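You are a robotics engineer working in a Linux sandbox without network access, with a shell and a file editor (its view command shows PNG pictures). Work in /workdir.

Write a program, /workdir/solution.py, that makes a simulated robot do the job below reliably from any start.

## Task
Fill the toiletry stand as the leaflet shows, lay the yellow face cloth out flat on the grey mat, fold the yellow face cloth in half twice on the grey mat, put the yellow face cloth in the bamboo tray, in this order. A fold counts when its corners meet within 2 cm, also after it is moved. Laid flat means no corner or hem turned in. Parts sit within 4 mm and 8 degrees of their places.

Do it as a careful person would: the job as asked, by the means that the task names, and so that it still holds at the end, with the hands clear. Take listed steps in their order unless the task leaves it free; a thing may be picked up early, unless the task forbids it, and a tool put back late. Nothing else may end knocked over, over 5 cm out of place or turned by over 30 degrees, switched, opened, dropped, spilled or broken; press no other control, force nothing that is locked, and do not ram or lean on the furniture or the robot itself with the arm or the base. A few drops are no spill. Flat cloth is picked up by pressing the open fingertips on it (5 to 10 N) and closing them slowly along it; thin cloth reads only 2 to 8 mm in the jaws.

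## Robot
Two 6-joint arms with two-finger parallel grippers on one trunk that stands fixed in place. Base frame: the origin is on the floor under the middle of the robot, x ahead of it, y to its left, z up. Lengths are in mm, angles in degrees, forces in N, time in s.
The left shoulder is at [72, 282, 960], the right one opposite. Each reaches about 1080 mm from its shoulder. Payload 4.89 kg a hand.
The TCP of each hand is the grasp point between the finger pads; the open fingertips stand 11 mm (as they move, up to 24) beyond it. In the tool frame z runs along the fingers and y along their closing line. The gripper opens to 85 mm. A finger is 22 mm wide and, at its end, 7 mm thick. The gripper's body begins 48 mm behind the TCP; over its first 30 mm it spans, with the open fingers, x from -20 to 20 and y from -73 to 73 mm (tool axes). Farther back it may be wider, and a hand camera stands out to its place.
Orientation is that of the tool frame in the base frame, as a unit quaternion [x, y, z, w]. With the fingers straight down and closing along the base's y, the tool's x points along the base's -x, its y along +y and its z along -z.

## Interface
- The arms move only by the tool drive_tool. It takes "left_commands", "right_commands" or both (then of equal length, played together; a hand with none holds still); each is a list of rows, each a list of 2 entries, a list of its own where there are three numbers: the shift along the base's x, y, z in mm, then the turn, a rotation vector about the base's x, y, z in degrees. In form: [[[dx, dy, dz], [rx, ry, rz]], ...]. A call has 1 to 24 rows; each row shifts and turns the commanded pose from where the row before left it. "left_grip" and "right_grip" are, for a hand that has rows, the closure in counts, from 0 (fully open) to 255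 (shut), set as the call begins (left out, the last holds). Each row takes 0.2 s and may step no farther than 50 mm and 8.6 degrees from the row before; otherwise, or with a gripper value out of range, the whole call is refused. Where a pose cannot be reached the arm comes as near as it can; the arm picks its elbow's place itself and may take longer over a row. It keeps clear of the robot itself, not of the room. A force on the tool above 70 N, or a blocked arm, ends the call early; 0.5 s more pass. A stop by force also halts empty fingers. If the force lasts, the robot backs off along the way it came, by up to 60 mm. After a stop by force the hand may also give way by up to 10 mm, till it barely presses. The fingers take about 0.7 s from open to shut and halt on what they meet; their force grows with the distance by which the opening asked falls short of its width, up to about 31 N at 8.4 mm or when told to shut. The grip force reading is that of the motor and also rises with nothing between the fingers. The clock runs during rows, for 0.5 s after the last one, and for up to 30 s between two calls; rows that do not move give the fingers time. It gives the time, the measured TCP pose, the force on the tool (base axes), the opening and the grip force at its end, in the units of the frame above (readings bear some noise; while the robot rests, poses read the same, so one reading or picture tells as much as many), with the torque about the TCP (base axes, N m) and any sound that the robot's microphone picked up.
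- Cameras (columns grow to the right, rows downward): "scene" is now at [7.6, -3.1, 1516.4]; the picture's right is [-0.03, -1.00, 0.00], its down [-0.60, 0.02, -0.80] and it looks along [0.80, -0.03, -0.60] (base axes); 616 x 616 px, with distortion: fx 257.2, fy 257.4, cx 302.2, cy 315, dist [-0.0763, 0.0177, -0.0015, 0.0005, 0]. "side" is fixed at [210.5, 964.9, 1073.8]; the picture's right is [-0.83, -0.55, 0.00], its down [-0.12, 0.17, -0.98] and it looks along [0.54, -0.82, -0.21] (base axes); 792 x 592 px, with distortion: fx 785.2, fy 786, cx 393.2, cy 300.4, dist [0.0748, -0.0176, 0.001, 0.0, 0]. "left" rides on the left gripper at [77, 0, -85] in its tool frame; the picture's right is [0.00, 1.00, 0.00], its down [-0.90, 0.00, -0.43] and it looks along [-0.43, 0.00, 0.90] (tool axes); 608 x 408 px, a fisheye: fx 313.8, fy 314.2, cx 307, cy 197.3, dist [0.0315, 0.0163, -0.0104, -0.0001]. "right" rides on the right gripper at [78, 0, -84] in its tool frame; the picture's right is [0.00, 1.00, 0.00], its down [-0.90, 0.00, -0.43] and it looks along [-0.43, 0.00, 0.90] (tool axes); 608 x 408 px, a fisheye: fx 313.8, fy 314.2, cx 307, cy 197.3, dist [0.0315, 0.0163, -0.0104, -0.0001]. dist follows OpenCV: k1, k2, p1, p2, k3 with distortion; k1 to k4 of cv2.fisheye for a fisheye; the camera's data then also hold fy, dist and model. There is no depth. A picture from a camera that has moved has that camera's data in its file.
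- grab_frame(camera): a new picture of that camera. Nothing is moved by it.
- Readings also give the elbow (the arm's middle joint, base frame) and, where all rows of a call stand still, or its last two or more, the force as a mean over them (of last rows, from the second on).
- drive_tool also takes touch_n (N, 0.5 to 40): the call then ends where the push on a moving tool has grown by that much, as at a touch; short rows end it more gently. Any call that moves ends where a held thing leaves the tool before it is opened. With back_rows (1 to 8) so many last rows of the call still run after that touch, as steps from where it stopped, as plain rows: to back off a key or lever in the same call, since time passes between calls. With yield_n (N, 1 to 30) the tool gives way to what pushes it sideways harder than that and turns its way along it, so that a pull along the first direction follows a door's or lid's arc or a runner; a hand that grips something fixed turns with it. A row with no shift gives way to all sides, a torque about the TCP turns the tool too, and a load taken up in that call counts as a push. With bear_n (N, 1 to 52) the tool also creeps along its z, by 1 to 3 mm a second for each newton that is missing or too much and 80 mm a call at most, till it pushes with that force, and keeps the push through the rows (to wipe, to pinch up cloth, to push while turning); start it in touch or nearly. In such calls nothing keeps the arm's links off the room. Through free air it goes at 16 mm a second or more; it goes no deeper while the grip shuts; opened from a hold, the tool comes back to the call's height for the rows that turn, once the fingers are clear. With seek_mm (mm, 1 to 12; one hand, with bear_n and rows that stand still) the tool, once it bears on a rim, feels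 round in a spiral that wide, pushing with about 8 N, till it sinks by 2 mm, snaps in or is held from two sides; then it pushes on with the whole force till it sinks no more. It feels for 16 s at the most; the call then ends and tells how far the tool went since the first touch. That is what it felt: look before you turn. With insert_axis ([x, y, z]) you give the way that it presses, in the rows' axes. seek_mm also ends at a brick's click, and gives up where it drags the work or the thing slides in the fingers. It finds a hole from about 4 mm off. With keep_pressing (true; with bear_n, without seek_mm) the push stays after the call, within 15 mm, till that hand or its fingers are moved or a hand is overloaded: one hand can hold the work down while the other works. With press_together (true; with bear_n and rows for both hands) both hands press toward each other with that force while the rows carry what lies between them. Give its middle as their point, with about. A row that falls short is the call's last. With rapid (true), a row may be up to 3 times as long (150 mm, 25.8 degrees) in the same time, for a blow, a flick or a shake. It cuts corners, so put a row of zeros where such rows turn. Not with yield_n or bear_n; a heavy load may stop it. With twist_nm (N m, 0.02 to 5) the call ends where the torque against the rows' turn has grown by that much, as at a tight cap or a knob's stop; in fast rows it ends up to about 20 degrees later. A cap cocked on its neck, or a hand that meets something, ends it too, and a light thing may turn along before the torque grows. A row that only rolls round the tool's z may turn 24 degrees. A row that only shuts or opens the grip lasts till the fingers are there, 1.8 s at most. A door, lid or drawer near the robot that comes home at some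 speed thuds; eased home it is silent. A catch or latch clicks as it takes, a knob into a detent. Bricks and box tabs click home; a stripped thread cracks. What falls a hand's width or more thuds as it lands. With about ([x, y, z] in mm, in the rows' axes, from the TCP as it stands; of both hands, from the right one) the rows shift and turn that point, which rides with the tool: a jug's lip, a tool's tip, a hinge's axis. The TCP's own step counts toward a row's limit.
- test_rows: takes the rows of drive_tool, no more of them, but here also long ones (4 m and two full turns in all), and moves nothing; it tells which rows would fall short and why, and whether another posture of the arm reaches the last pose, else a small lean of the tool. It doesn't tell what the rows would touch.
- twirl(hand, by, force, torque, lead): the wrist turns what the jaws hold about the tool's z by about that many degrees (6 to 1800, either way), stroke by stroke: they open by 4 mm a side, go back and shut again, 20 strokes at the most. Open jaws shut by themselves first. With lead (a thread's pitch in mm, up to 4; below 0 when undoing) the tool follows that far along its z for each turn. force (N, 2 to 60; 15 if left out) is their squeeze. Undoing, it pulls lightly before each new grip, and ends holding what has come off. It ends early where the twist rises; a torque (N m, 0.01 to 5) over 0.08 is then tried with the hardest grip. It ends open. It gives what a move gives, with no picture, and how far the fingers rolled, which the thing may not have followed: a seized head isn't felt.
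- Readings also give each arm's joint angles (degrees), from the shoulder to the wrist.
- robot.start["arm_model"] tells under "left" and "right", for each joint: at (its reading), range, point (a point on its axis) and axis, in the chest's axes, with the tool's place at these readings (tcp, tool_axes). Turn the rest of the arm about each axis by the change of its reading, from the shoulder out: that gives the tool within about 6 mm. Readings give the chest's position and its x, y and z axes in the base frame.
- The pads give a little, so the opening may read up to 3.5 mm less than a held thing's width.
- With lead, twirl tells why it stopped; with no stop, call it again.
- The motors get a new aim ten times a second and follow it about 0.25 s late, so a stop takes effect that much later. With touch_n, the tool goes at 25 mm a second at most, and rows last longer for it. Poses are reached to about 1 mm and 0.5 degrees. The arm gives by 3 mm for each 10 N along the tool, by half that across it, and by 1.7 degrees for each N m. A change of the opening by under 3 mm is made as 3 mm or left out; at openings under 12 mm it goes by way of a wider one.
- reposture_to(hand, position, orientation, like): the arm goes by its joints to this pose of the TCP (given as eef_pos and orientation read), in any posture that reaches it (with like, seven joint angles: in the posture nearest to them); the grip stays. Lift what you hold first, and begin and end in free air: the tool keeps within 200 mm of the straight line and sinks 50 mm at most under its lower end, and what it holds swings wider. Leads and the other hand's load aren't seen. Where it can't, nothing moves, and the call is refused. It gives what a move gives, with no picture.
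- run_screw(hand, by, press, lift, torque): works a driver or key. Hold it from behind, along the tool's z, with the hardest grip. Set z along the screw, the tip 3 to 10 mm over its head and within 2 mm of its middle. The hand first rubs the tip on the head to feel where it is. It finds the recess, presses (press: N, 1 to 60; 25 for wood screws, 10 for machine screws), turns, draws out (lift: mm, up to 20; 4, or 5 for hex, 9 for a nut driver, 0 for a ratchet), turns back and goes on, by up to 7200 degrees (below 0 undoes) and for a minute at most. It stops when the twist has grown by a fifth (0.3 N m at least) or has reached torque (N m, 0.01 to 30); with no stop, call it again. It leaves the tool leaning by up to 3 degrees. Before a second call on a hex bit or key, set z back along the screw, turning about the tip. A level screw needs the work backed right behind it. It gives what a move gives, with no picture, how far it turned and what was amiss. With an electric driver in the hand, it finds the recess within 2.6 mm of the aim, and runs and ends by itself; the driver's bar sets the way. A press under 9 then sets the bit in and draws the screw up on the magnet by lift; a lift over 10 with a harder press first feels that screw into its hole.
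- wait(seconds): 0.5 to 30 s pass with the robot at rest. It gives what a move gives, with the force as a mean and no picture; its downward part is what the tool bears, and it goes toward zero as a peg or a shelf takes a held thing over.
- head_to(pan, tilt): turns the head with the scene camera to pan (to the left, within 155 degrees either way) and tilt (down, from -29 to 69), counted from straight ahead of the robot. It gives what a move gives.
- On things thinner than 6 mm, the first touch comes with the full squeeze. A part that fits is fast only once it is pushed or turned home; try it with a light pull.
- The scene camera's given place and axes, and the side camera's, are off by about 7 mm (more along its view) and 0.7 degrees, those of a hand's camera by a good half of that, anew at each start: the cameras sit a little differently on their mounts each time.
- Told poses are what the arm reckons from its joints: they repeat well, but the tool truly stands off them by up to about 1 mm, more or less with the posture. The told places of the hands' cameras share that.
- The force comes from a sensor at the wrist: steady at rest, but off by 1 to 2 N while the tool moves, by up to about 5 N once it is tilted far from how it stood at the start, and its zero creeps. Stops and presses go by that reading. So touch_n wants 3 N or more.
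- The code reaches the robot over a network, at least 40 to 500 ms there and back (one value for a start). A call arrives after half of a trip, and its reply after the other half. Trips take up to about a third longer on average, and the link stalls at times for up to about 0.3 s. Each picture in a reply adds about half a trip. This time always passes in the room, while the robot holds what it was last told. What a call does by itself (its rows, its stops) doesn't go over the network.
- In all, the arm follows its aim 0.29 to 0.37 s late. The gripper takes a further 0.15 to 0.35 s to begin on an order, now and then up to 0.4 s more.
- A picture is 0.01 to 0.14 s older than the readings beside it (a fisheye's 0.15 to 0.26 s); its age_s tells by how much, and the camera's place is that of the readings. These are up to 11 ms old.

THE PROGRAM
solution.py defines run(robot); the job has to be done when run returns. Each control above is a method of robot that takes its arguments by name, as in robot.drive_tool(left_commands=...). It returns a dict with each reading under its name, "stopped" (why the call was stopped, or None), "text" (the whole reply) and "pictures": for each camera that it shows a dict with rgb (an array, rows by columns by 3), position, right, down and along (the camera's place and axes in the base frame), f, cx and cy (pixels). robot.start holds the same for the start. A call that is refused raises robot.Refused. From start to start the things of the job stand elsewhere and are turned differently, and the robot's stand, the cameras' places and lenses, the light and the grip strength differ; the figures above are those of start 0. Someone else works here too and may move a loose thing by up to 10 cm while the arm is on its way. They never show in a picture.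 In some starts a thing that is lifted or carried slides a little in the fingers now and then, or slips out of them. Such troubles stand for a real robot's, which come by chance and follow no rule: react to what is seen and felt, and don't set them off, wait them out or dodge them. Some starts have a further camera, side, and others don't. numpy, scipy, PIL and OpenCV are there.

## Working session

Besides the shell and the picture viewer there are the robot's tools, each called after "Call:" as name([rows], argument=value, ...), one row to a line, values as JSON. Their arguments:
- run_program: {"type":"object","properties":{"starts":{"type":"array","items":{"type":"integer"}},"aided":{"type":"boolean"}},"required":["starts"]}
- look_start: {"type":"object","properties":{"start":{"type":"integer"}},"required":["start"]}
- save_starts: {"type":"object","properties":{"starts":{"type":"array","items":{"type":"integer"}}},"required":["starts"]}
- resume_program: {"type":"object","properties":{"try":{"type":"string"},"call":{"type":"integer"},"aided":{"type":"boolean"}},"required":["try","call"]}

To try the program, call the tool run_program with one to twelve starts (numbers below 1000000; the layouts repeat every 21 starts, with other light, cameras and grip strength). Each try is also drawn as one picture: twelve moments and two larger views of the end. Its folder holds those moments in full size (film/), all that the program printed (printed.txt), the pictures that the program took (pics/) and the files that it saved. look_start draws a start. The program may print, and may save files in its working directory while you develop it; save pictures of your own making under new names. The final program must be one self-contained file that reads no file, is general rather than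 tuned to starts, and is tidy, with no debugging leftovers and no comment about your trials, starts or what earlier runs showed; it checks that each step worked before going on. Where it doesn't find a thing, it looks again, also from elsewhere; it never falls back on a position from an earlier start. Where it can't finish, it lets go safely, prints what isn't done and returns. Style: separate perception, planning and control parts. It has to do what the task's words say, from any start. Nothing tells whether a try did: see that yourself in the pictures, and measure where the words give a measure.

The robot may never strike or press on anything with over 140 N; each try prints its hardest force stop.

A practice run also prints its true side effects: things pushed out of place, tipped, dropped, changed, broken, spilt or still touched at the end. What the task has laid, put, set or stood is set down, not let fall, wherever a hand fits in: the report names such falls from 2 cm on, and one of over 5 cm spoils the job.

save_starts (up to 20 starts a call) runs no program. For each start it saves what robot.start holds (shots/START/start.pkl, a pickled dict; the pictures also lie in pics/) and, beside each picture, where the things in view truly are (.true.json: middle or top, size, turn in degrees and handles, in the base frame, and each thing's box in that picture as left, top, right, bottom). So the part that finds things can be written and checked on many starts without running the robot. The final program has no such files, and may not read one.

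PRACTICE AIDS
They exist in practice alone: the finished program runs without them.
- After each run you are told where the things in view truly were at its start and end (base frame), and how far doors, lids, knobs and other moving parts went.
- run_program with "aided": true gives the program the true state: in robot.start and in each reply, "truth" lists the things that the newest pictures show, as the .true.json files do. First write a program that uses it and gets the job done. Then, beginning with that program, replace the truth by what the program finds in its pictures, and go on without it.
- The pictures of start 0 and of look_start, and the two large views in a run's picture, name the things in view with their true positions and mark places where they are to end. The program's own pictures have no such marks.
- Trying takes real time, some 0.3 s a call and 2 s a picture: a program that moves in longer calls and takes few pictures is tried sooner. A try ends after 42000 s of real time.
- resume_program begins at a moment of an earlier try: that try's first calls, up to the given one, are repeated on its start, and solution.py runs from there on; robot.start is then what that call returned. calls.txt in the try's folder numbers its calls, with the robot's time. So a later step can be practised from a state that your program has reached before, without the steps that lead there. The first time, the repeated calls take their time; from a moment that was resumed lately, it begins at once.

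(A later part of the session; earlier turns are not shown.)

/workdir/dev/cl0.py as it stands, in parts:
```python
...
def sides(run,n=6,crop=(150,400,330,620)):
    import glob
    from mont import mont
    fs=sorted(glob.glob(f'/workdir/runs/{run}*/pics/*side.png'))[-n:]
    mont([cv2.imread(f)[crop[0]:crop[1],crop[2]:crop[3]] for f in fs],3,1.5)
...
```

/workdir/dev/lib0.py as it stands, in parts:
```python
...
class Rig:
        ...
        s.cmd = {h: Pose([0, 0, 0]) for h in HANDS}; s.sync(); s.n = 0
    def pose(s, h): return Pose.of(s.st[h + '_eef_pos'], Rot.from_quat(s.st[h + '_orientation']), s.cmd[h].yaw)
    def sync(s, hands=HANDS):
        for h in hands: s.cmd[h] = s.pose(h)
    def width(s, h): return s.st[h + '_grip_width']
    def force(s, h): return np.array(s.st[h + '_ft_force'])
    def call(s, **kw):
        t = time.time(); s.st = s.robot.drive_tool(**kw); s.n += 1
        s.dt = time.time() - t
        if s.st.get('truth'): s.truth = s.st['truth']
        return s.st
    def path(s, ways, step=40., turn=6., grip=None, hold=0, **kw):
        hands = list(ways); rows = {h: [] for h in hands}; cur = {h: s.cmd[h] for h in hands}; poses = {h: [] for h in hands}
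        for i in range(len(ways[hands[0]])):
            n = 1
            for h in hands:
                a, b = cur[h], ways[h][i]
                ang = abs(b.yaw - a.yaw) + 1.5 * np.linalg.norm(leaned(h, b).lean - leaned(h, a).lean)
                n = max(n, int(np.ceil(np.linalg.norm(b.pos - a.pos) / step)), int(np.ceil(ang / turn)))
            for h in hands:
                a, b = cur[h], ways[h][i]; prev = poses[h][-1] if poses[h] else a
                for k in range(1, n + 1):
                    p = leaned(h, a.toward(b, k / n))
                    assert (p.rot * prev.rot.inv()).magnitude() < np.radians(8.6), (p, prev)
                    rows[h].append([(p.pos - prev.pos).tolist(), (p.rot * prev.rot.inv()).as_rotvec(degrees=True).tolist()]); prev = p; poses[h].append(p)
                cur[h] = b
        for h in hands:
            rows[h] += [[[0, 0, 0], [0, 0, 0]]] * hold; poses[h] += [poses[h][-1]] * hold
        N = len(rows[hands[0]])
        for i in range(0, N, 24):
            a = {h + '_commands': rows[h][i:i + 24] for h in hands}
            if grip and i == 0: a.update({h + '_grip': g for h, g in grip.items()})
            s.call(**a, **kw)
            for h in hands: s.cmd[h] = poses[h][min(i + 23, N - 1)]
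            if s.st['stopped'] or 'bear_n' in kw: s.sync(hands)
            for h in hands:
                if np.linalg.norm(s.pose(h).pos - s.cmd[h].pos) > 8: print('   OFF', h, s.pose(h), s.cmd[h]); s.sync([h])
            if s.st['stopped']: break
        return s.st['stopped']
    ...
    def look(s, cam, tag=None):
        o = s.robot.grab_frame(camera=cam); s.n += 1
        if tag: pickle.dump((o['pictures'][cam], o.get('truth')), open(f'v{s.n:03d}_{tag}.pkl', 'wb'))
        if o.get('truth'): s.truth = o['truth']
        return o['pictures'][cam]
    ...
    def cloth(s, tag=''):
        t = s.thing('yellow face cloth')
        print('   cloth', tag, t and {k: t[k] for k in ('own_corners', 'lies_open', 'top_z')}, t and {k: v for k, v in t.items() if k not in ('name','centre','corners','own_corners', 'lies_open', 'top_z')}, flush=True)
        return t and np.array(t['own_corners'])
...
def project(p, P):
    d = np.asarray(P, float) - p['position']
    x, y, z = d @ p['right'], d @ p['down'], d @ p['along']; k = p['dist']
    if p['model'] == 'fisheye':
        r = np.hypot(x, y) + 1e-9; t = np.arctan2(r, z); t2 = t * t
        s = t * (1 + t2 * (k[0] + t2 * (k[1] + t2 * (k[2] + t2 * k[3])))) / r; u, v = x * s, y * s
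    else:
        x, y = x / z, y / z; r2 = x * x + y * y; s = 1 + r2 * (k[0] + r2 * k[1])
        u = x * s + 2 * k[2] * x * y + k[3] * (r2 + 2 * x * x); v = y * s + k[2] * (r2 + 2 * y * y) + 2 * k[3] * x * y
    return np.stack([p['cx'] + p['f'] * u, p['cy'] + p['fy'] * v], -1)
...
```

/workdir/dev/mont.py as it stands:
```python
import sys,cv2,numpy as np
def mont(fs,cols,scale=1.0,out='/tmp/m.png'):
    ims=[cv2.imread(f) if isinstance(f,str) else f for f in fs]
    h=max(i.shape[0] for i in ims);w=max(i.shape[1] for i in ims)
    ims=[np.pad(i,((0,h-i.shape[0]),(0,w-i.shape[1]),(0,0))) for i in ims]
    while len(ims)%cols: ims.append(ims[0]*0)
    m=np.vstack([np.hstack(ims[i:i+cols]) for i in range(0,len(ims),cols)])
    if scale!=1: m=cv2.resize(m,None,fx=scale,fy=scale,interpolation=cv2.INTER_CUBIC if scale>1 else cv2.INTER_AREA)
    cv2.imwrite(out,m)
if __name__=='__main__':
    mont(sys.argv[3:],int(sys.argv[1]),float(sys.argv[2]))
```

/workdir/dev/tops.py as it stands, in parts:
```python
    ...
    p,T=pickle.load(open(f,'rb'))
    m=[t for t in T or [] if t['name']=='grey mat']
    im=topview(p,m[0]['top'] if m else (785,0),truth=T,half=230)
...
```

View /tmp/m.png

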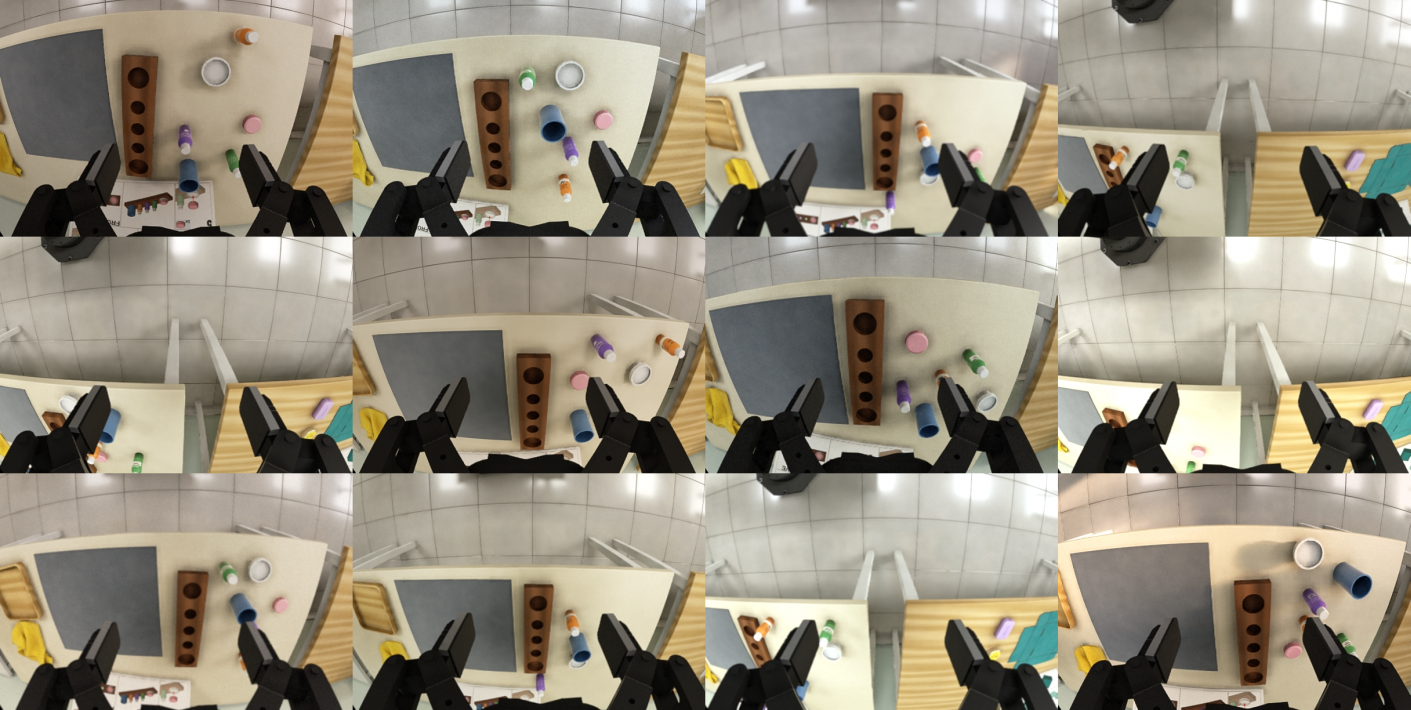

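```bash
mkdir -p /workdir/dev/src; cd /workdir/dev; cat > src/10_base.py <<'E'
"""Fill the toiletry stand, then spread the face cloth, fold it twice and put it in the tray.

Lengths are in mm, angles in degrees and forces in N, all in the robot's base frame.
The parts of this file: geometry, what is known of the things, perception, planning, control, the job.
"""
from dataclasses import dataclass, replace
from functools import cached_property
from itertools import combinations, product

import cv2
import numpy as np
from scipy.ndimage import gaussian_filter1d, map_coordinates
from scipy.optimize import least_squares
from scipy.spatial.transform import Rotation


class Trouble(Exception):
    """The job cannot go on."""


# ======================================================================================================
# Geometry
# ======================================================================================================

HANDS = ("left", "right")
SIDE = {"left": 1, "right": -1}
OTHER = {"left": "right", "right": "left"}
FINGERS_DOWN = Rotation.from_quat([0, 1, 0, 0])
norm = np.linalg.norm


def unit(vector):
    vector = np.asarray(vector, float)
    return vector / np.maximum(norm(vector, axis=-1, keepdims=True), 1e-9)


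def heading(angle):
    angle = np.radians(angle)
    return np.stack([np.cos(angle), np.sin(angle)], -1)


def bearing(vector):
    return float(np.degrees(np.arctan2(vector[1], vector[0])))


def wrap(angle, period=360.0):
    return (angle + period / 2) % period - period / 2


def cross(a, b):
    return a[..., 0] * b[..., 1] - a[..., 1] * b[..., 0]


def left_of(vector):
    return np.stack([-vector[..., 1], vector[..., 0]], -1)


def at_height(xy, z):
    """Points of the plan, lifted to a height."""
    xy = np.asarray(xy, float)[..., :2]
    return np.concatenate([xy, np.broadcast_to(z, xy.shape[:-1])[..., None]], -1)


def tilting(lean):
    return Rotation.from_rotvec([lean[1], -lean[0], 0], degrees=True)


class Pose:
    """A hand's TCP. From fingers down and closing along y, it turns by yaw and then leans:
    the lean is a vector in the plan that says where the fingers point and by how many degrees."""

    def __init__(self, pos, yaw=0.0, lean=(0.0, 0.0)):
        self.pos, self.yaw, self.lean = np.array(pos, float), float(yaw), np.array(lean, float)

    @classmethod
    def from_reading(cls, pos, quaternion, yaw_near):
        rotation = Rotation.from_quat(quaternion)
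        along = rotation.as_matrix()[:, 2]
        lean = unit(along[:2]) * np.degrees(np.arccos(np.clip(-along[2], -1, 1)))
        yaw = (tilting(lean).inv() * rotation * FINGERS_DOWN.inv()).as_rotvec(degrees=True)[2]
        return cls(pos, yaw_near + wrap(yaw - yaw_near), lean)

    @cached_property
    def rotation(self):
        return tilting(self.lean) * Rotation.from_euler("z", self.yaw, degrees=True) * FINGERS_DOWN

    @cached_property
    def axes(self):
        return self.rotation.as_matrix()

    def to_base(self, points):
        return self.pos + np.asarray(points, float) @ self.axes.T

    def to_tool(self, points):
        return (np.asarray(points, float) - self.pos) @ self.axes

    def moved(self, shift):
        return Pose(self.pos + shift, self.yaw, self.lean)

    def up(self, rise):
        return self.moved([0, 0, rise])

    def at(self, pos):
        return Pose(pos, self.yaw, self.lean)

    def toward(self, other, share):
        return Pose(self.pos + share * (other.pos - self.pos), self.yaw + share * (other.yaw - self.yaw),
                    self.lean + share * (other.lean - self.lean))


@dataclass(frozen=True)
class Rect:
    """A level rectangle: its middle, the bearing of its length, its length and width, its height."""
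    centre: np.ndarray
    yaw: float
    size: np.ndarray
    z: float

    @property
    def axes(self):
        return heading(np.array([self.yaw, self.yaw + 90]))

    def to_base(self, local):
        return self.centre + np.asarray(local, float) @ self.axes

    def to_local(self, points):
        return (np.asarray(points, float)[..., :2] - self.centre) @ self.axes.T

    def outside_by(self, points):
        """How far points lie beyond the nearest side; negative inside."""
        return (np.abs(self.to_local(points)) - self.size / 2).max(-1)

    @property
    def corners(self):
        return self.to_base(np.array([[1, 1], [-1, 1], [-1, -1], [1, -1]]) * self.size / 2)

    def rim(self, count, share=0.9):
        """Points along the four sides, and the outward normals there."""
        run = np.linspace(-share, share, count)[:, None]
        normals = np.repeat([[1, 0], [0, 1], [-1, 0], [0, -1]], count, axis=0)
        points = (normals + np.tile(run, (4, 1)) * left_of(normals)) * self.size / 2
        return self.to_base(points), normals @ self.axes


def enclosing_rect(points, z, yaw_near=0.0):
    """The smallest rectangle round the points, with its first axis within 45 degrees of yaw_near."""
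    centre, size, yaw = cv2.minAreaRect(np.asarray(points, np.float32))
    if abs(wrap(yaw - yaw_near, 180)) > 45:
        size = size[::-1]
    return Rect(np.array(centre), yaw_near + wrap(yaw - yaw_near, 90), np.array(size), z)


# ------------------------------------------------------------------------------------------------------
# The arms and hands
# ------------------------------------------------------------------------------------------------------

ARM_BASE = {hand: np.array([60.0, 420.0 * SIDE[hand], 960.0]) for hand in HANDS}
TOOL_LENGTH, WRIST_OFFSET, WRIST_LINK, LONGEST_SPAN = 242.0, 134.0, 100.0, 810.0
FULL_OPENING = 85.0
YAW_RANGE = 155.0


def wrist_span(hand, pose):
    """The distance from shoulder to wrist that a pose needs."""
    along = pose.axes[:, 2]
    wrist = pose.pos - TOOL_LENGTH * along - ARM_BASE[hand]
    offset = np.degrees(np.arcsin(min(1.0, WRIST_OFFSET / norm(wrist[:2]))))
    outward = heading(bearing(wrist) + SIDE[hand] * offset)
    wrist = wrist - WRIST_LINK * unit(np.cross(along, at_height(left_of(outward), 0)))
    return float(np.hypot(wrist[:2] @ outward, wrist[2]))


def outward_from(hand, point):
    return unit(np.asarray(point)[:2] - ARM_BASE[hand][:2])


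def yaw_is_possible(hand, point, yaw):
    return abs(yaw - bearing(outward_from(hand, point))) <= YAW_RANGE


def within_reach(hand, pose):
    """The pose, leaning away from the robot by as much more as the arm needs to get there."""
    if wrist_span(hand, pose) <= LONGEST_SPAN:
        return pose
    outward, low, high = outward_from(hand, pose.pos), 0.0, 50.0
    for _ in range(9):
        middle = (low + high) / 2
        if wrist_span(hand, Pose(pose.pos, pose.yaw, pose.lean + middle * outward)) <= LONGEST_SPAN:
            high = middle
        else:
            low = middle
    return Pose(pose.pos, pose.yaw, pose.lean + high * outward)


def tip_length(opening):
    """How far the fingertips stand beyond the TCP."""
    return float(np.interp(opening, [0, 30, 50, 70, FULL_OPENING], [24, 23.5, 21, 16.5, 11]))
E
cat > src/15_things.py <<'E'


# ======================================================================================================
# What is known of the things
# ======================================================================================================

USUAL_TABLE_HEIGHT = 740.0   # where the survey begins; it measures the true height
MAT_THICKNESS = 3.0

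STAND_SIZE = np.array([318.0, 72.0])
STAND_HEIGHT = 22.0
HOLE_DEPTH = 16.0


@dataclass(frozen=True)
class Part:
    """A round part of the toiletry set."""
    name: str
    colour: tuple      # log red/green and log blue/green, counted from the table's colour
    profile: tuple     # (height, radius) pairs of the coloured body
    height: float
    hole: float        # its place along the stand, from the middle toward the mug's end
    hole_radius: float
    seat: float        # how high its foot is above the table when it is in its place
    tip_height: float  # how high above its foot the fingertips take it

    @property
    def radius(self):
        return max(radius for _, radius in self.profile)


SEAT = STAND_HEIGHT - HOLE_DEPTH
BOTTLE = ((0, 14.2), (6, 15), (59, 15), (64, 13.5), (68, 10.5))
MUG = Part("mug", (-0.33, 0.33), ((0, 24.5), (6, 25.5), (75, 25.5)), 75, 122, 26, SEAT, 38)
LOTION = Part("lotion bottle", (0.46, -0.73), BOTTLE, 85, 60, 15.5, SEAT, 26)
SHOWER_GEL = Part("shower gel bottle", (0.24, 0.64), BOTTLE, 85, 6, 15.5, SEAT, 26)
SHAMPOO = Part("shampoo bottle", (-0.48, -0.43), BOTTLE, 85, -48, 15.5, SEAT, 26)
DISH = Part("soap dish", (-0.04, 0.10), ((0, 21), (20, 21.5), (20, 29), (33, 29)), 33, -114, 22, SEAT, 20)
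SOAP = Part("soap", (0.22, 0.15), ((0, 22), (17, 22.5), (21, 19.5)), 21, -114, 25.5, SEAT + 23, 8)
LEAFLET_ORDER = (MUG, LOTION, SHOWER_GEL, SHAMPOO, DISH, SOAP)
E
cat > src/20_view.py <<'E'


# ======================================================================================================
# Perception
# ======================================================================================================

class View:
    """A picture of a hand's fisheye camera, and what it takes to relate its pixels to the room.

    mount corrects the camera's told place (three shifts) and axes (three turns), in its own axes;
    white is the table's colour as this camera sees it."""

    def __init__(self, picture, hand_pose, opening, mount=np.zeros(6), white=np.ones(3)):
        self.picture, self.hand_pose, self.opening, self.white = picture, hand_pose, opening, white
        self.rgb = cv2.GaussianBlur(picture["rgb"].astype(np.float32), (0, 0), 0.7)
        self.focal = np.array([picture["f"], picture["fy"]])
        self.centre = np.array([picture["cx"], picture["cy"]])
        self.remount(mount)

    def remount(self, mount):
        told = Rotation.from_matrix(np.transpose([self.picture[axis] for axis in ("right", "down", "along")]))
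        self.origin = self.picture["position"] + told.apply(mount[:3])
        self.axes = (told * Rotation.from_rotvec(mount[3:], degrees=True)).as_matrix()

    def _distortion(self, angle):
        return np.polyval([*self.picture["dist"][3::-1], 1], angle * angle)

    def project(self, points):
        local = (np.asarray(points, float) - self.origin) @ self.axes
        angle = np.minimum(np.arctan2(norm(local[..., :2], axis=-1), local[..., 2]), 1.4)
        return self.centre + self.focal * unit(local[..., :2]) * (angle * self._distortion(angle))[..., None]

    def rays(self, pixels):
        offset = (np.asarray(pixels, float) - self.centre) / self.focal
        angle = radius = norm(offset, axis=-1)
        for _ in range(6):
            angle = radius / self._distortion(angle)
        return at_height(unit(offset) * np.sin(angle)[..., None], np.cos(angle)) @ self.axes.T

    def to_plane(self, pixels, z):
        rays = self.rays(pixels)
        return self.origin[:2] + rays[..., :2] * ((z - self.origin[2]) / np.minimum(rays[..., 2], -0.05))[..., None]

    def sample(self, image, points):
        pixels = self.project(points)
        return map_coordinates(image, [pixels[..., 1], pixels[..., 0]], order=1, cval=0.0, output=np.float32)

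    def shadow_of(self, solids, margin):
        """The pixels that convex solids, each given by its corners, cover."""
        mask = np.zeros(self.rgb.shape[:2], np.uint8)
        for points in solids:
            cv2.fillConvexPoly(mask, cv2.convexHull(np.round(self.project(points)).astype(np.int32)), 1)
        return cv2.dilate(mask, disc(margin)) > 0

    @cached_property
    def clear(self):
        """1 where the picture shows the room, 0 where the hand is in the way."""
        half, tip = self.opening / 2, tip_length(self.opening)
        boxes = [((-12, 12), (half, half + 9), (tip - 40, tip)),
                 ((-14, 14), (half + 3, half + 24), (tip - 58, tip - 22)),
                 ((-20, 20), (min(half, 20) + 6, 73), (-80, tip - 46)),
                 ((-32, 32), (0, 40), (-90, -66))]
        solids = [self.hand_pose.to_base(np.array(list(product(*box))) * [1, side, 1])
                  for box in boxes for side in (1, -1)]
        clear = ~self.shadow_of(solids, 5)
        clear[:2] = clear[-2:] = clear[:, :2] = clear[:, -2:] = False
        return clear.astype(np.float32)

    @cached_property
    def lightness(self):
        return self.rgb.mean(-1)

    @cached_property
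    def chroma(self):
        """Log red/green and log blue/green, counted from the table's colour."""
        tone = np.log((self.rgb + 6) / self.white)
        return tone[..., [0, 2]] - tone[..., 1:2]

    @cached_property
    def yellowness(self):
        red, green, blue = np.moveaxis(self.rgb, -1, 0)
        return (np.minimum(red, green) - blue) / (np.maximum(red, green) + 10)

    def edges(self, image, points, normals, z, reach, clear=None):
        """Where the image falls most steeply along each normal, within reach of its point.
        Gives those places at height z, and the size of the fall (0 where the place is hidden)."""
        run = np.linspace(-reach, reach, 33)
        probes = at_height(points[:, None] + run[:, None] * normals[:, None], z)
        fall = -np.gradient(gaussian_filter1d(self.sample(image, probes), 1.0, axis=1), axis=1)
        peak = fall.max(1, keepdims=True)
        near_peak = np.abs(np.arange(len(run)) - fall.argmax(1)[:, None]) <= 6
        weight = np.maximum(fall - 0.4 * peak, 0) * near_peak + 1e-9
        offset = weight @ run / weight.sum(1)
        seen = self.sample(self.clear if clear is None else clear, probes).min(1) > 0.5
        strength = (np.maximum(fall, 0) * near_peak).sum(1) * seen * (np.abs(offset) < 0.85 * reach)
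        return points + offset[:, None] * normals, strength


class Plan:
    """A square piece of a level plane as a view shows it: an image whose columns run along x, rows along y."""

    def __init__(self, view, centre, half, z, pitch=1.0):
        self.view, self.pitch, self.corner = view, pitch, np.asarray(centre, float)[:2] - half
        run = np.arange(0, 2 * half, pitch)
        self.points = np.dstack(np.meshgrid(run, run)) + self.corner
        self.pixels = view.project(at_height(self.points, z)).astype(np.float32)

    def of(self, image):
        return cv2.remap(np.asarray(image, np.float32), self.pixels, None, cv2.INTER_LINEAR)

    def outlines(self, mask):
        """The outlines of the mask's patches, counter-clockwise, the largest first."""
        found, _ = cv2.findContours(mask.astype(np.uint8), cv2.RETR_EXTERNAL, cv2.CHAIN_APPROX_NONE)
        found = [c if cv2.contourArea(c, True) > 0 else c[::-1] for c in found]
        return [c[:, 0] * self.pitch + self.corner for c in sorted(found, key=cv2.contourArea, reverse=True)]


def disc(radius):
    return cv2.getStructuringElement(cv2.MORPH_ELLIPSE, (2 * radius + 1, 2 * radius + 1))


def opened(mask, radius):
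    return cv2.morphologyEx(mask.astype(np.uint8), cv2.MORPH_OPEN, disc(radius))


def area_of(outline):
    return cv2.contourArea(np.asarray(outline, np.float32))


# ------------------------------------------------------------------------------------------------------
# The mat, which also serves to calibrate the cameras
# ------------------------------------------------------------------------------------------------------

def find_mat(view):
    """The mat as the most rectangular dark grey patch of about its size, or None."""
    z = USUAL_TABLE_HEIGHT + MAT_THICKNESS
    plan = Plan(view, view.to_plane(view.centre, z), 600, z, pitch=3.0)
    lightness, usable = plan.of(view.lightness), (plan.of(view.clear) > 0.5) & (plan.of(view.yellowness) < 0.12)
    bright = np.percentile(view.lightness, 90)
    best, best_fill = None, 0.9
    for level in np.arange(0.4, 0.85, 0.05):
        for outline in plan.outlines(opened(usable & (lightness < level * bright), 2))[:5]:
            rect = enclosing_rect(outline, z)
            if 290 < rect.size.min() and rect.size.max() < 430 and area_of(outline) / rect.size.prod() > best_fill:
                best, best_fill = rect, area_of(outline) / rect.size.prod()
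    return best


def calibrate(views, mat):
    """Fit the mat and the cameras' mounts to the mat's edges, seen from many sides.
    views holds a list of views for each hand. Gives the mat, the mounts and the mean misfit."""
    hands = list(views)

    def unpack(values):
        return (Rect(values[:2], values[2], values[3:5], values[5]),
                {hand: values[6 + 6 * i:12 + 6 * i] for i, hand in enumerate(hands)})

    def misfit(values, seen):
        rect, mounts = unpack(values)
        errors = []
        for hand, view, pixels in seen:
            view.remount(mounts[hand])
            errors.append(rect.outside_by(view.to_plane(pixels, rect.z)) * 300 / (view.origin[2] - rect.z))
        return np.concatenate(errors + [np.concatenate(list(mounts.values())) * np.tile([.1, .1, .1, 1, 1, 1], len(hands))])

    values = np.concatenate([mat.centre, [mat.yaw], mat.size, [mat.z], np.zeros(6 * len(hands))])
    for reach in (18, 8, 4, 4):
        mat, mounts = unpack(values)
        seen = []
        for hand in hands:
            for view in views[hand]:
                view.remount(mounts[hand])
                found, strength = view.edges(-view.lightness, *mat.rim(30), mat.z, reach)
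                seen.append((hand, view, view.project(at_height(found[strength > 20], mat.z))))
        fit = least_squares(misfit, values, args=(seen,), loss="cauchy", f_scale=reach / 8, x_scale="jac")
        values = fit.x
    return *unpack(values), float(np.median(np.abs(misfit(values, seen))))


def table_colour(views, mat):
    """The table's colour just beside the mat."""
    points, normals = mat.rim(30)
    points = at_height(points + 12 * normals, mat.z - MAT_THICKNESS)
    colours = np.concatenate([
        np.stack([view.sample(view.rgb[..., i], points) for i in range(3)], -1)[view.sample(view.clear, points) > 0.5]
        for view in views]) + 6
    return np.median(colours / colours[:, 1:2], axis=0)
E
cat > src/40_control.py <<'E'


# ======================================================================================================
# Control
# ======================================================================================================

STILL = [[0, 0, 0], [0, 0, 0]]
LONGEST_CALL, LONGEST_TURN = 24, 7.0


def grip_counts(opening):
    return int(np.clip(round(255 * (1 - opening / FULL_OPENING)), 0, 255))


def rows_along(hand, start, goal, count):
    """The drive rows that take a hand to the goal in so many steps, and the pose where they end."""
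    poses = [start] + [within_reach(hand, start.toward(goal, i / count)) for i in range(1, count + 1)]
    return [[(b.pos - a.pos).tolist(), (b.rotation * a.rotation.inv()).as_rotvec(degrees=True).tolist()]
            for a, b in zip(poses, poses[1:])], poses[-1]


class Arms:
    """Moves both arms and takes pictures with their cameras."""

    def __init__(self, robot):
        self.robot, self.state = robot, robot.start
        self.mount = {hand: np.zeros(6) for hand in HANDS}
        self.white = {hand: np.ones(3) for hand in HANDS}

    def pose(self, hand):
        pos = self.state[hand + "_eef_pos"]
        return Pose.from_reading(pos, self.state[hand + "_orientation"], bearing(outward_from(hand, pos)))

    def opening(self, hand):
        return self.state[hand + "_grip_width"]

    def force(self, hand):
        return np.array(self.state[hand + "_ft_force"])

    def look(self, hand):
        picture = self.robot.grab_frame(camera=hand)["pictures"][hand]
        return View(picture, self.pose(hand), self.opening(hand), self.mount[hand], self.white[hand])

    def _drive(self, rows, openings, options):
        """Send the rows, in several calls if they are many. Gives why they were stopped, or None."""
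        grips = {hand + "_grip": grip_counts(opening) for hand, opening in (openings or {}).items()}
        for first in range(0, len(next(iter(rows.values()))), LONGEST_CALL):
            commands = {hand + "_commands": rows[hand][first:first + LONGEST_CALL] for hand in rows}
            self.state = self.robot.drive_tool(**commands, **grips, **options)
            grips = {}
            if self.state["stopped"]:
                break
        return self.state["stopped"]

    def move(self, ways, openings=None, step=45.0, settle=0, **options):
        """Take hands through their lists of poses, in time with each other.
        Gives why they did not get to the end, or None."""
        rows, last = {hand: [] for hand in ways}, {hand: self.pose(hand) for hand in ways}
        for goals in zip(*ways.values()):
            count = max(int(norm(goal.pos - last[hand].pos) / step) + 1 for hand, goal in zip(ways, goals))
            while True:
                legs = {hand: rows_along(hand, last[hand], goal, count) for hand, goal in zip(ways, goals)}
                turn = max(norm(row[1]) for leg, _ in legs.values() for row in leg)
                if turn <= LONGEST_TURN:
                    break
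                count = int(count * turn / LONGEST_TURN) + 1
            for hand, (leg, last[hand]) in legs.items():
                rows[hand] += leg
        stopped = self._drive({hand: rows[hand] + [STILL] * settle for hand in ways}, openings, options)
        if not stopped and any(norm(self.pose(hand).pos - last[hand].pos) > 12 for hand in ways):
            return "fell short"
        return stopped

    def go(self, hand, *poses, opening=None, **options):
        return self.move({hand: poses}, None if opening is None else {hand: opening}, **options)

    def set_opening(self, hands, opening, rows=1, **options):
        return self._drive({hand: [STILL] * rows for hand in hands}, {hand: opening for hand in hands}, options)

    def bear(self, hands, force, rows=3, **options):
        return self._drive({hand: [STILL] * rows for hand in hands}, None, dict(options, bear_n=force))

    def align(self, hand, pose):
        """Go to a pose in free air, and make up for what the arm missed."""
        for _ in range(3):
            stopped = self.go(hand, pose, settle=1)
            if stopped or norm(self.pose(hand).pos - pose.pos) < 0.4:
                break
        return stopped
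E
python3 - <<'E'
import re
p='/workdir/dev/src/40_control.py'; s=open(p).read()
s=s.replace("""            for hand, (leg, last[hand]) in legs.items():
                rows[hand] += leg
""","""            for hand, (leg, end) in legs.items():
                rows[hand] += leg
                last[hand] = end
""")
open(p,'w').write(s)
E
cat > build.py <<'E'
"""build.py [final | tail.py] : concatenate the sources into solution.py"""
import sys,glob
src=''.join(open(f).read() for f in sorted(glob.glob('/workdir/dev/src/*.py')))
open('/workdir/dev/sol.py','w').write(src)
arg=sys.argv[1] if len(sys.argv)>1 else None
if arg=='lib': sys.exit()
if arg!='final':
    if arg: src+='\n\n'+open(arg).read()
    src+="\n\nimport sys; sys.path.insert(0, '/workdir/dev')\nimport spy\nrun = spy.wrap(run, globals())\n"
open('/workdir/solution.py','w').write(src)
E
cat > spy.py <<'E'
"""Development only: logs calls, saves views with the truth."""
import sys,pickle,time,functools,traceback,os
import numpy as np
np.set_printoptions(precision=1,suppress=True,linewidth=200)
CUR=None
def where(skip=('_drive','drive_tool','grab_frame','move','go','look','set_opening','bear','traced','align','call','travel')):
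    f=sys._getframe(2)
    while f and (f.f_code.co_name in skip or f.f_code.co_name.startswith('<')): f=f.f_back
    return f.f_code.co_name if f else '?'
class Spy:
    def __init__(s,robot,G):
        s.r=robot; s.G=G; s.start=robot.start; s.Refused=robot.Refused; s.n=0; s.state=robot.start; s.truth={}; s.note(robot.start); s.arms=None
    def note(s,o):
        for t in o.get('truth') or []:
            if 'centre' in t or t['name']=='grey mat':
                old=s.truth.get(t['name']); s.truth[t['name']]=t
                if old and 'centre' in t and 'cloth' not in t['name'] and (np.linalg.norm(np.array(old['centre'])-t['centre'])>2.5 or abs(old.get('tilt',0)-t.get('tilt',0))>2):
                    print('      T',t['name'],t['centre'],'tilt',t.get('tilt'))
                if 'cloth' in t['name'] and (not old or np.abs(np.array(old['own_corners'])-t['own_corners']).max()>1.5):
                    print('      C',np.array(t['own_corners']).astype(int).tolist(),t['lies_open'],int(t['top_z']))
    def call(s,name,kw):
        t=time.time(); o=getattr(s.r,name)(**kw); s.n+=1; s.state=o
        txt=f"[{s.n}] {where()} t={o['t']:.0f}"
        for h in ('left','right'):
            if h+'_commands' in kw or kw.get('hand')==h:
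                P=s.G['Pose'].from_reading(o[h+'_eef_pos'],o[h+'_orientation'],0)
                txt+=f" {h[0].upper()}{P.pos} y{P.yaw:.0f} l{P.lean.round().astype(int)} F{np.array(o[h+'_ft_force']).round().astype(int)} w{o[h+'_grip_width']} g{o[h+'_gripper_force']:.0f}"
        txt+=''.join(f' {k}={v}' for k,v in kw.items() if 'commands' not in k and 'grip' not in k)
        if o.get('stopped'): txt+=' STOP '+o['stopped'][:110]
        if o.get('sound'): txt+=' SOUND '+str(o['sound'])[:60]
        if 'seek_mm' in kw or os.environ.get('FULL'): txt+=' TEXT '+o['text'][:300].replace('\n',' | ')
        print(txt); s.note(o); return o
    def drive_tool(s,**kw): return s.call('drive_tool',kw)
    def wait(s,**kw): return s.call('wait',kw)
    def reposture_to(s,**kw): return s.call('reposture_to',kw)
    def test_rows(s,**kw): s.n+=1; return s.r.test_rows(**kw)
    def grab_frame(s,camera):
        o=s.r.grab_frame(camera=camera); s.n+=1; w=where(); s.note(o)
        if camera in('left','right'):
            d=dict(picture=o['pictures'][camera],hand=camera,pos=s.state[camera+'_eef_pos'],quat=s.state[camera+'_orientation'],opening=s.state[camera+'_grip_width'],truth=o.get('truth'),known=dict(s.truth))
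            if s.arms: d.update(mount=s.arms.mount[camera],white=s.arms.white[camera])
            pickle.dump(d,open(f'v{s.n:03d}_{w}.pkl','wb'))
        print(f'[{s.n}] look {camera} {w}')
        return o
def short(v):
    if isinstance(v,np.ndarray): return str(v) if v.size<13 else f'<{v.shape}>'
    if isinstance(v,(float,np.floating)): return f'{v:.2f}'
    if isinstance(v,(list,tuple)): return '('+', '.join(short(x) for x in v[:8])+')'
    if isinstance(v,dict): return '{'+', '.join(f'{short(k)}:{short(x)}' for k,x in v.items())+'}'
    n=type(v).__name__
    if n=='Pose': return f'Pose({v.pos} y{v.yaw:.0f} l{v.lean.round()})'
    if n=='Part': return v.name
    if hasattr(v,'__dataclass_fields__'): return n+'('+', '.join(short(getattr(v,k)) for k in v.__dataclass_fields__)+')'
    return str(v)
def wrap(run,G):
    def wrapped(robot):
        global CUR
        out=sys.stdout; sys.stdout=open('log.txt','w',buffering=1)
        CUR=s=Spy(robot,G)
        init=G['Arms'].__init__
        def init2(a,*x,**k): init(a,*x,**k); s.arms=a
        G['Arms'].__init__=init2
        def trace(f,name):
            @functools.wraps(f)
            def traced(*a,**k):
                t=time.process_time(); r=f(*a,**k); dt=time.process_time()-t
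                print(f'   > {name} {short(r)[:330]}'+(f' ({dt:.1f}s)' if dt>.5 else '')); return r
            return traced
        for name,f in list(G.items()):
            if callable(f) and name.startswith(('find_','plan_','calibrate','fit_','judge_')): G[name]=trace(f,name)
        try: run(s)
        except BaseException: traceback.print_exc(file=sys.stdout); print('CRASH',file=out)
        print('END'); sys.stdout=out
    return wrapped
def load(f,S):
    d=pickle.load(open(f,'rb'))
    v=S.View(d['picture'],S.Pose.from_reading(d['pos'],d['quat'],0),d['opening'],d.get('mount',np.zeros(6)),d.get('white',np.ones(3)))
    v.truth={t['name']:t for t in d['truth'] or [] if 'centre' in t or t['name']=='grey mat'}; v.known=d['known']; v.hand=d['hand']; v.file=f
    return v
E
cat > tail_data.py <<'E'
def calibration_poses(hand, mat):
    side = SIDE[hand]
    return [Pose(at_height(mat.centre + [x, side * y], mat.z + z), side * yaw, lean * heading(side * yaw))
            for x, y, z, yaw, lean in ((-110, 10, 375, 0, 6), (-100, 0, 190, 0, 0), (-20, -50, 250, 90, 0), (-60, 60, 220, -45, 25), (0, 100, 330, -90, 0), (30, 50, 220, -150, 0))]
NAMES={MUG:'tooth mug',LOTION:'lotion bottle',SHOWER_GEL:'shower gel bottle',SHAMPOO:'shampoo bottle',DISH:'footed soap dish',SOAP:'round guest soap'}
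def run(robot):
    arms=Arms(robot); park={h:Pose([500,480*SIDE[h],1100]) for h in HANDS}
    arms.move({h:[arms.pose(h).at(at_height(arms.pose(h).pos,1100)),Pose([660,60,1130],0,(6,0)) if h=='left' else park[h]] for h in HANDS},settle=2)
    mat=find_mat(arms.look('left')); views={}
    for h in HANDS:
        views[h]=[]
        for P in calibration_poses(h,mat):
            arms.go(h,P,settle=2); views[h].append(arms.look(h))
        arms.go(h,Pose([600,350*SIDE[h],1100]),park[h])
    mat,arms.mount,err=calibrate(views,mat)
    arms.white={h:table_colour(views[h],mat) for h in HANDS}; print('white',arms.white)
    def survey():
        for dx,dy in ((-110,330),(0,400)):
            arms.go('left',Pose([*(mat.centre+[dx,dy]),1100]),settle=2); arms.look('left')
        arms.go('right',Pose([*(mat.centre+[-60,-330]),1100]),settle=2); arms.look('right')
        arms.go('right',Pose([*(mat.centre+[150,-330]),1000]),settle=2); arms.look('right'); arms.go('right',park['right'])
    survey(); h='left'
    def seen(): return arms.look(h)
    def near(): return arms.look(h)
    def held(): return arms.look(h)
    def over(): return arms.look(h)
    def done(): return arms.look(h)
    for part in LEAFLET_ORDER:
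        print('=====',part.name)
        st=robot.truth['toiletry stand']; hole=np.array(st['centre'][:2])+heading(st['yaw']+90)*part.hole
        c=np.array(robot.truth[NAMES[part]]['centre'][:2]); op=min(85,2*part.radius+26)
        def gp(c,foot,a,yaw):
            P=Pose(at_height(c,foot+part.tip_height+11*np.sin(np.radians(a))),yaw,a*heading(yaw))
            back=tip_length(2*part.radius)
            P=P.moved(-P.axes[:,2]*back)
            return P.moved([*(P.axes[:2,2]*min(back,part.height*.2)),0])
        for a in range(0,40,4):
            if all(wrist_span(h,gp(q,850,a,bearing(outward_from(h,q))))<800 for q in (c,hole)): break
        for k in range(2):
            G=gp(c,740,a,bearing(outward_from(h,c))); H=G.up(110)
            arms.go(h,arms.pose(h).at(at_height(arms.pose(h).pos,max(930,arms.pose(h).pos[2]))),H.at(at_height(H.pos,930)),H,opening=85,settle=2); seen()
            c2=np.array(robot.truth[NAMES[part]]['centre'][:2]); moved=norm(c2-c)>3; c=c2
            if not moved: break
        arms.go(h,G.up(60),opening=op,settle=2); near()
        arms.go(h,G,step=10,touch_n=8); near()
        arms.set_opening([h],0)
        arms.go(h,G.up(30),G.up(110),step=25,settle=2); held()
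        D=gp(hole,740+part.seat,a,bearing(outward_from(h,hole)))
        arms.go(h,D.up(104),step=30,settle=2); over()
        st=robot.truth['toiletry stand']; hole=np.array(st['centre'][:2])+heading(st['yaw']+90)*part.hole
        D=gp(hole,740+part.seat,a,bearing(outward_from(h,hole)))
        arms.go(h,D.up(60),settle=2); over()
        arms.align(h,D.up(24)); over(); print('target',D.pos)
        arms.go(h,D.up(-8),step=4,touch_n=5)
        if arms.pose(h).pos[2]>D.pos[2]+6: arms.bear([h],8,seek_mm=4)
        arms.set_opening([h],2*part.radius+14)
        arms.go(h,arms.pose(h).up(40),arms.pose(h).up(130),settle=2); done()
E
python3 build.py tail_data.py; python3 - <<'E'
import sys; sys.path.insert(0,'/workdir/dev')
import sol as S, pickle, numpy as np, cv2
from mont import mont
ims=[]
for s in range(40):
    d=pickle.load(open(f'/workdir/shots/{s}/start.pkl','rb'))
    v=S.View(d['pictures']['left'],S.Pose.from_reading(d['left_eef_pos'],d['left_orientation'],0),85)
    m=S.find_mat(v)
    if m: print(s,m.centre.round(),m.size.round(),end='; ')
    if s<4:
        im=d['pictures']['left']['rgb'][:,:,::-1].copy(); cs,_=cv2.findContours((v.clear<.5).astype(np.uint8),cv2.RETR_LIST,1); cv2.drawContours(im,cs,-1,(0,0,255)); ims.append(im[200:])
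mont(ims,2)
E
```

```text
0 [778.   9.] [339. 351.]; 
```

View /tmp/m.png

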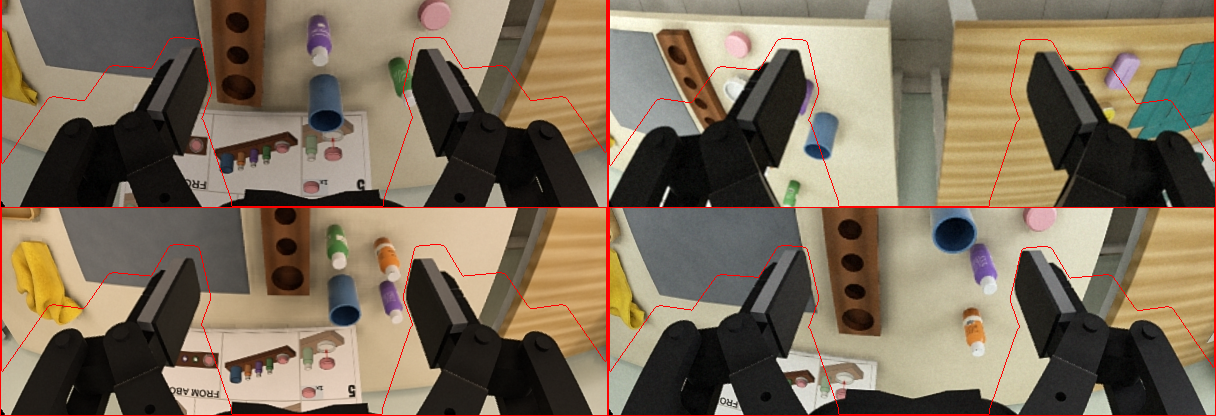

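```bash
cd /workdir/dev; python3 - <<'E'
p='src/20_view.py'; s=open(p).read()
a=s.index("        boxes = [((-12, 12)"); b=s.index("        solids = [self.hand_pose")
s=s[:a]+"""        boxes = [((-12, 12), (half, half + 8), (tip - 40, tip)),
                 ((-13, 13), (half + 3, half + 15), (tip - 58, tip - 24)),
                 ((-18, 18), (min(half, 20) + 10, half * 0.4 + 56), (-80, tip - 53)),
                 ((-20, 20), (0, 40), (-90, -56))]
"""+s[b:]
open(p,'w').write(s)
E
python3 build.py tail_data.py
```

```text
(no output)
```

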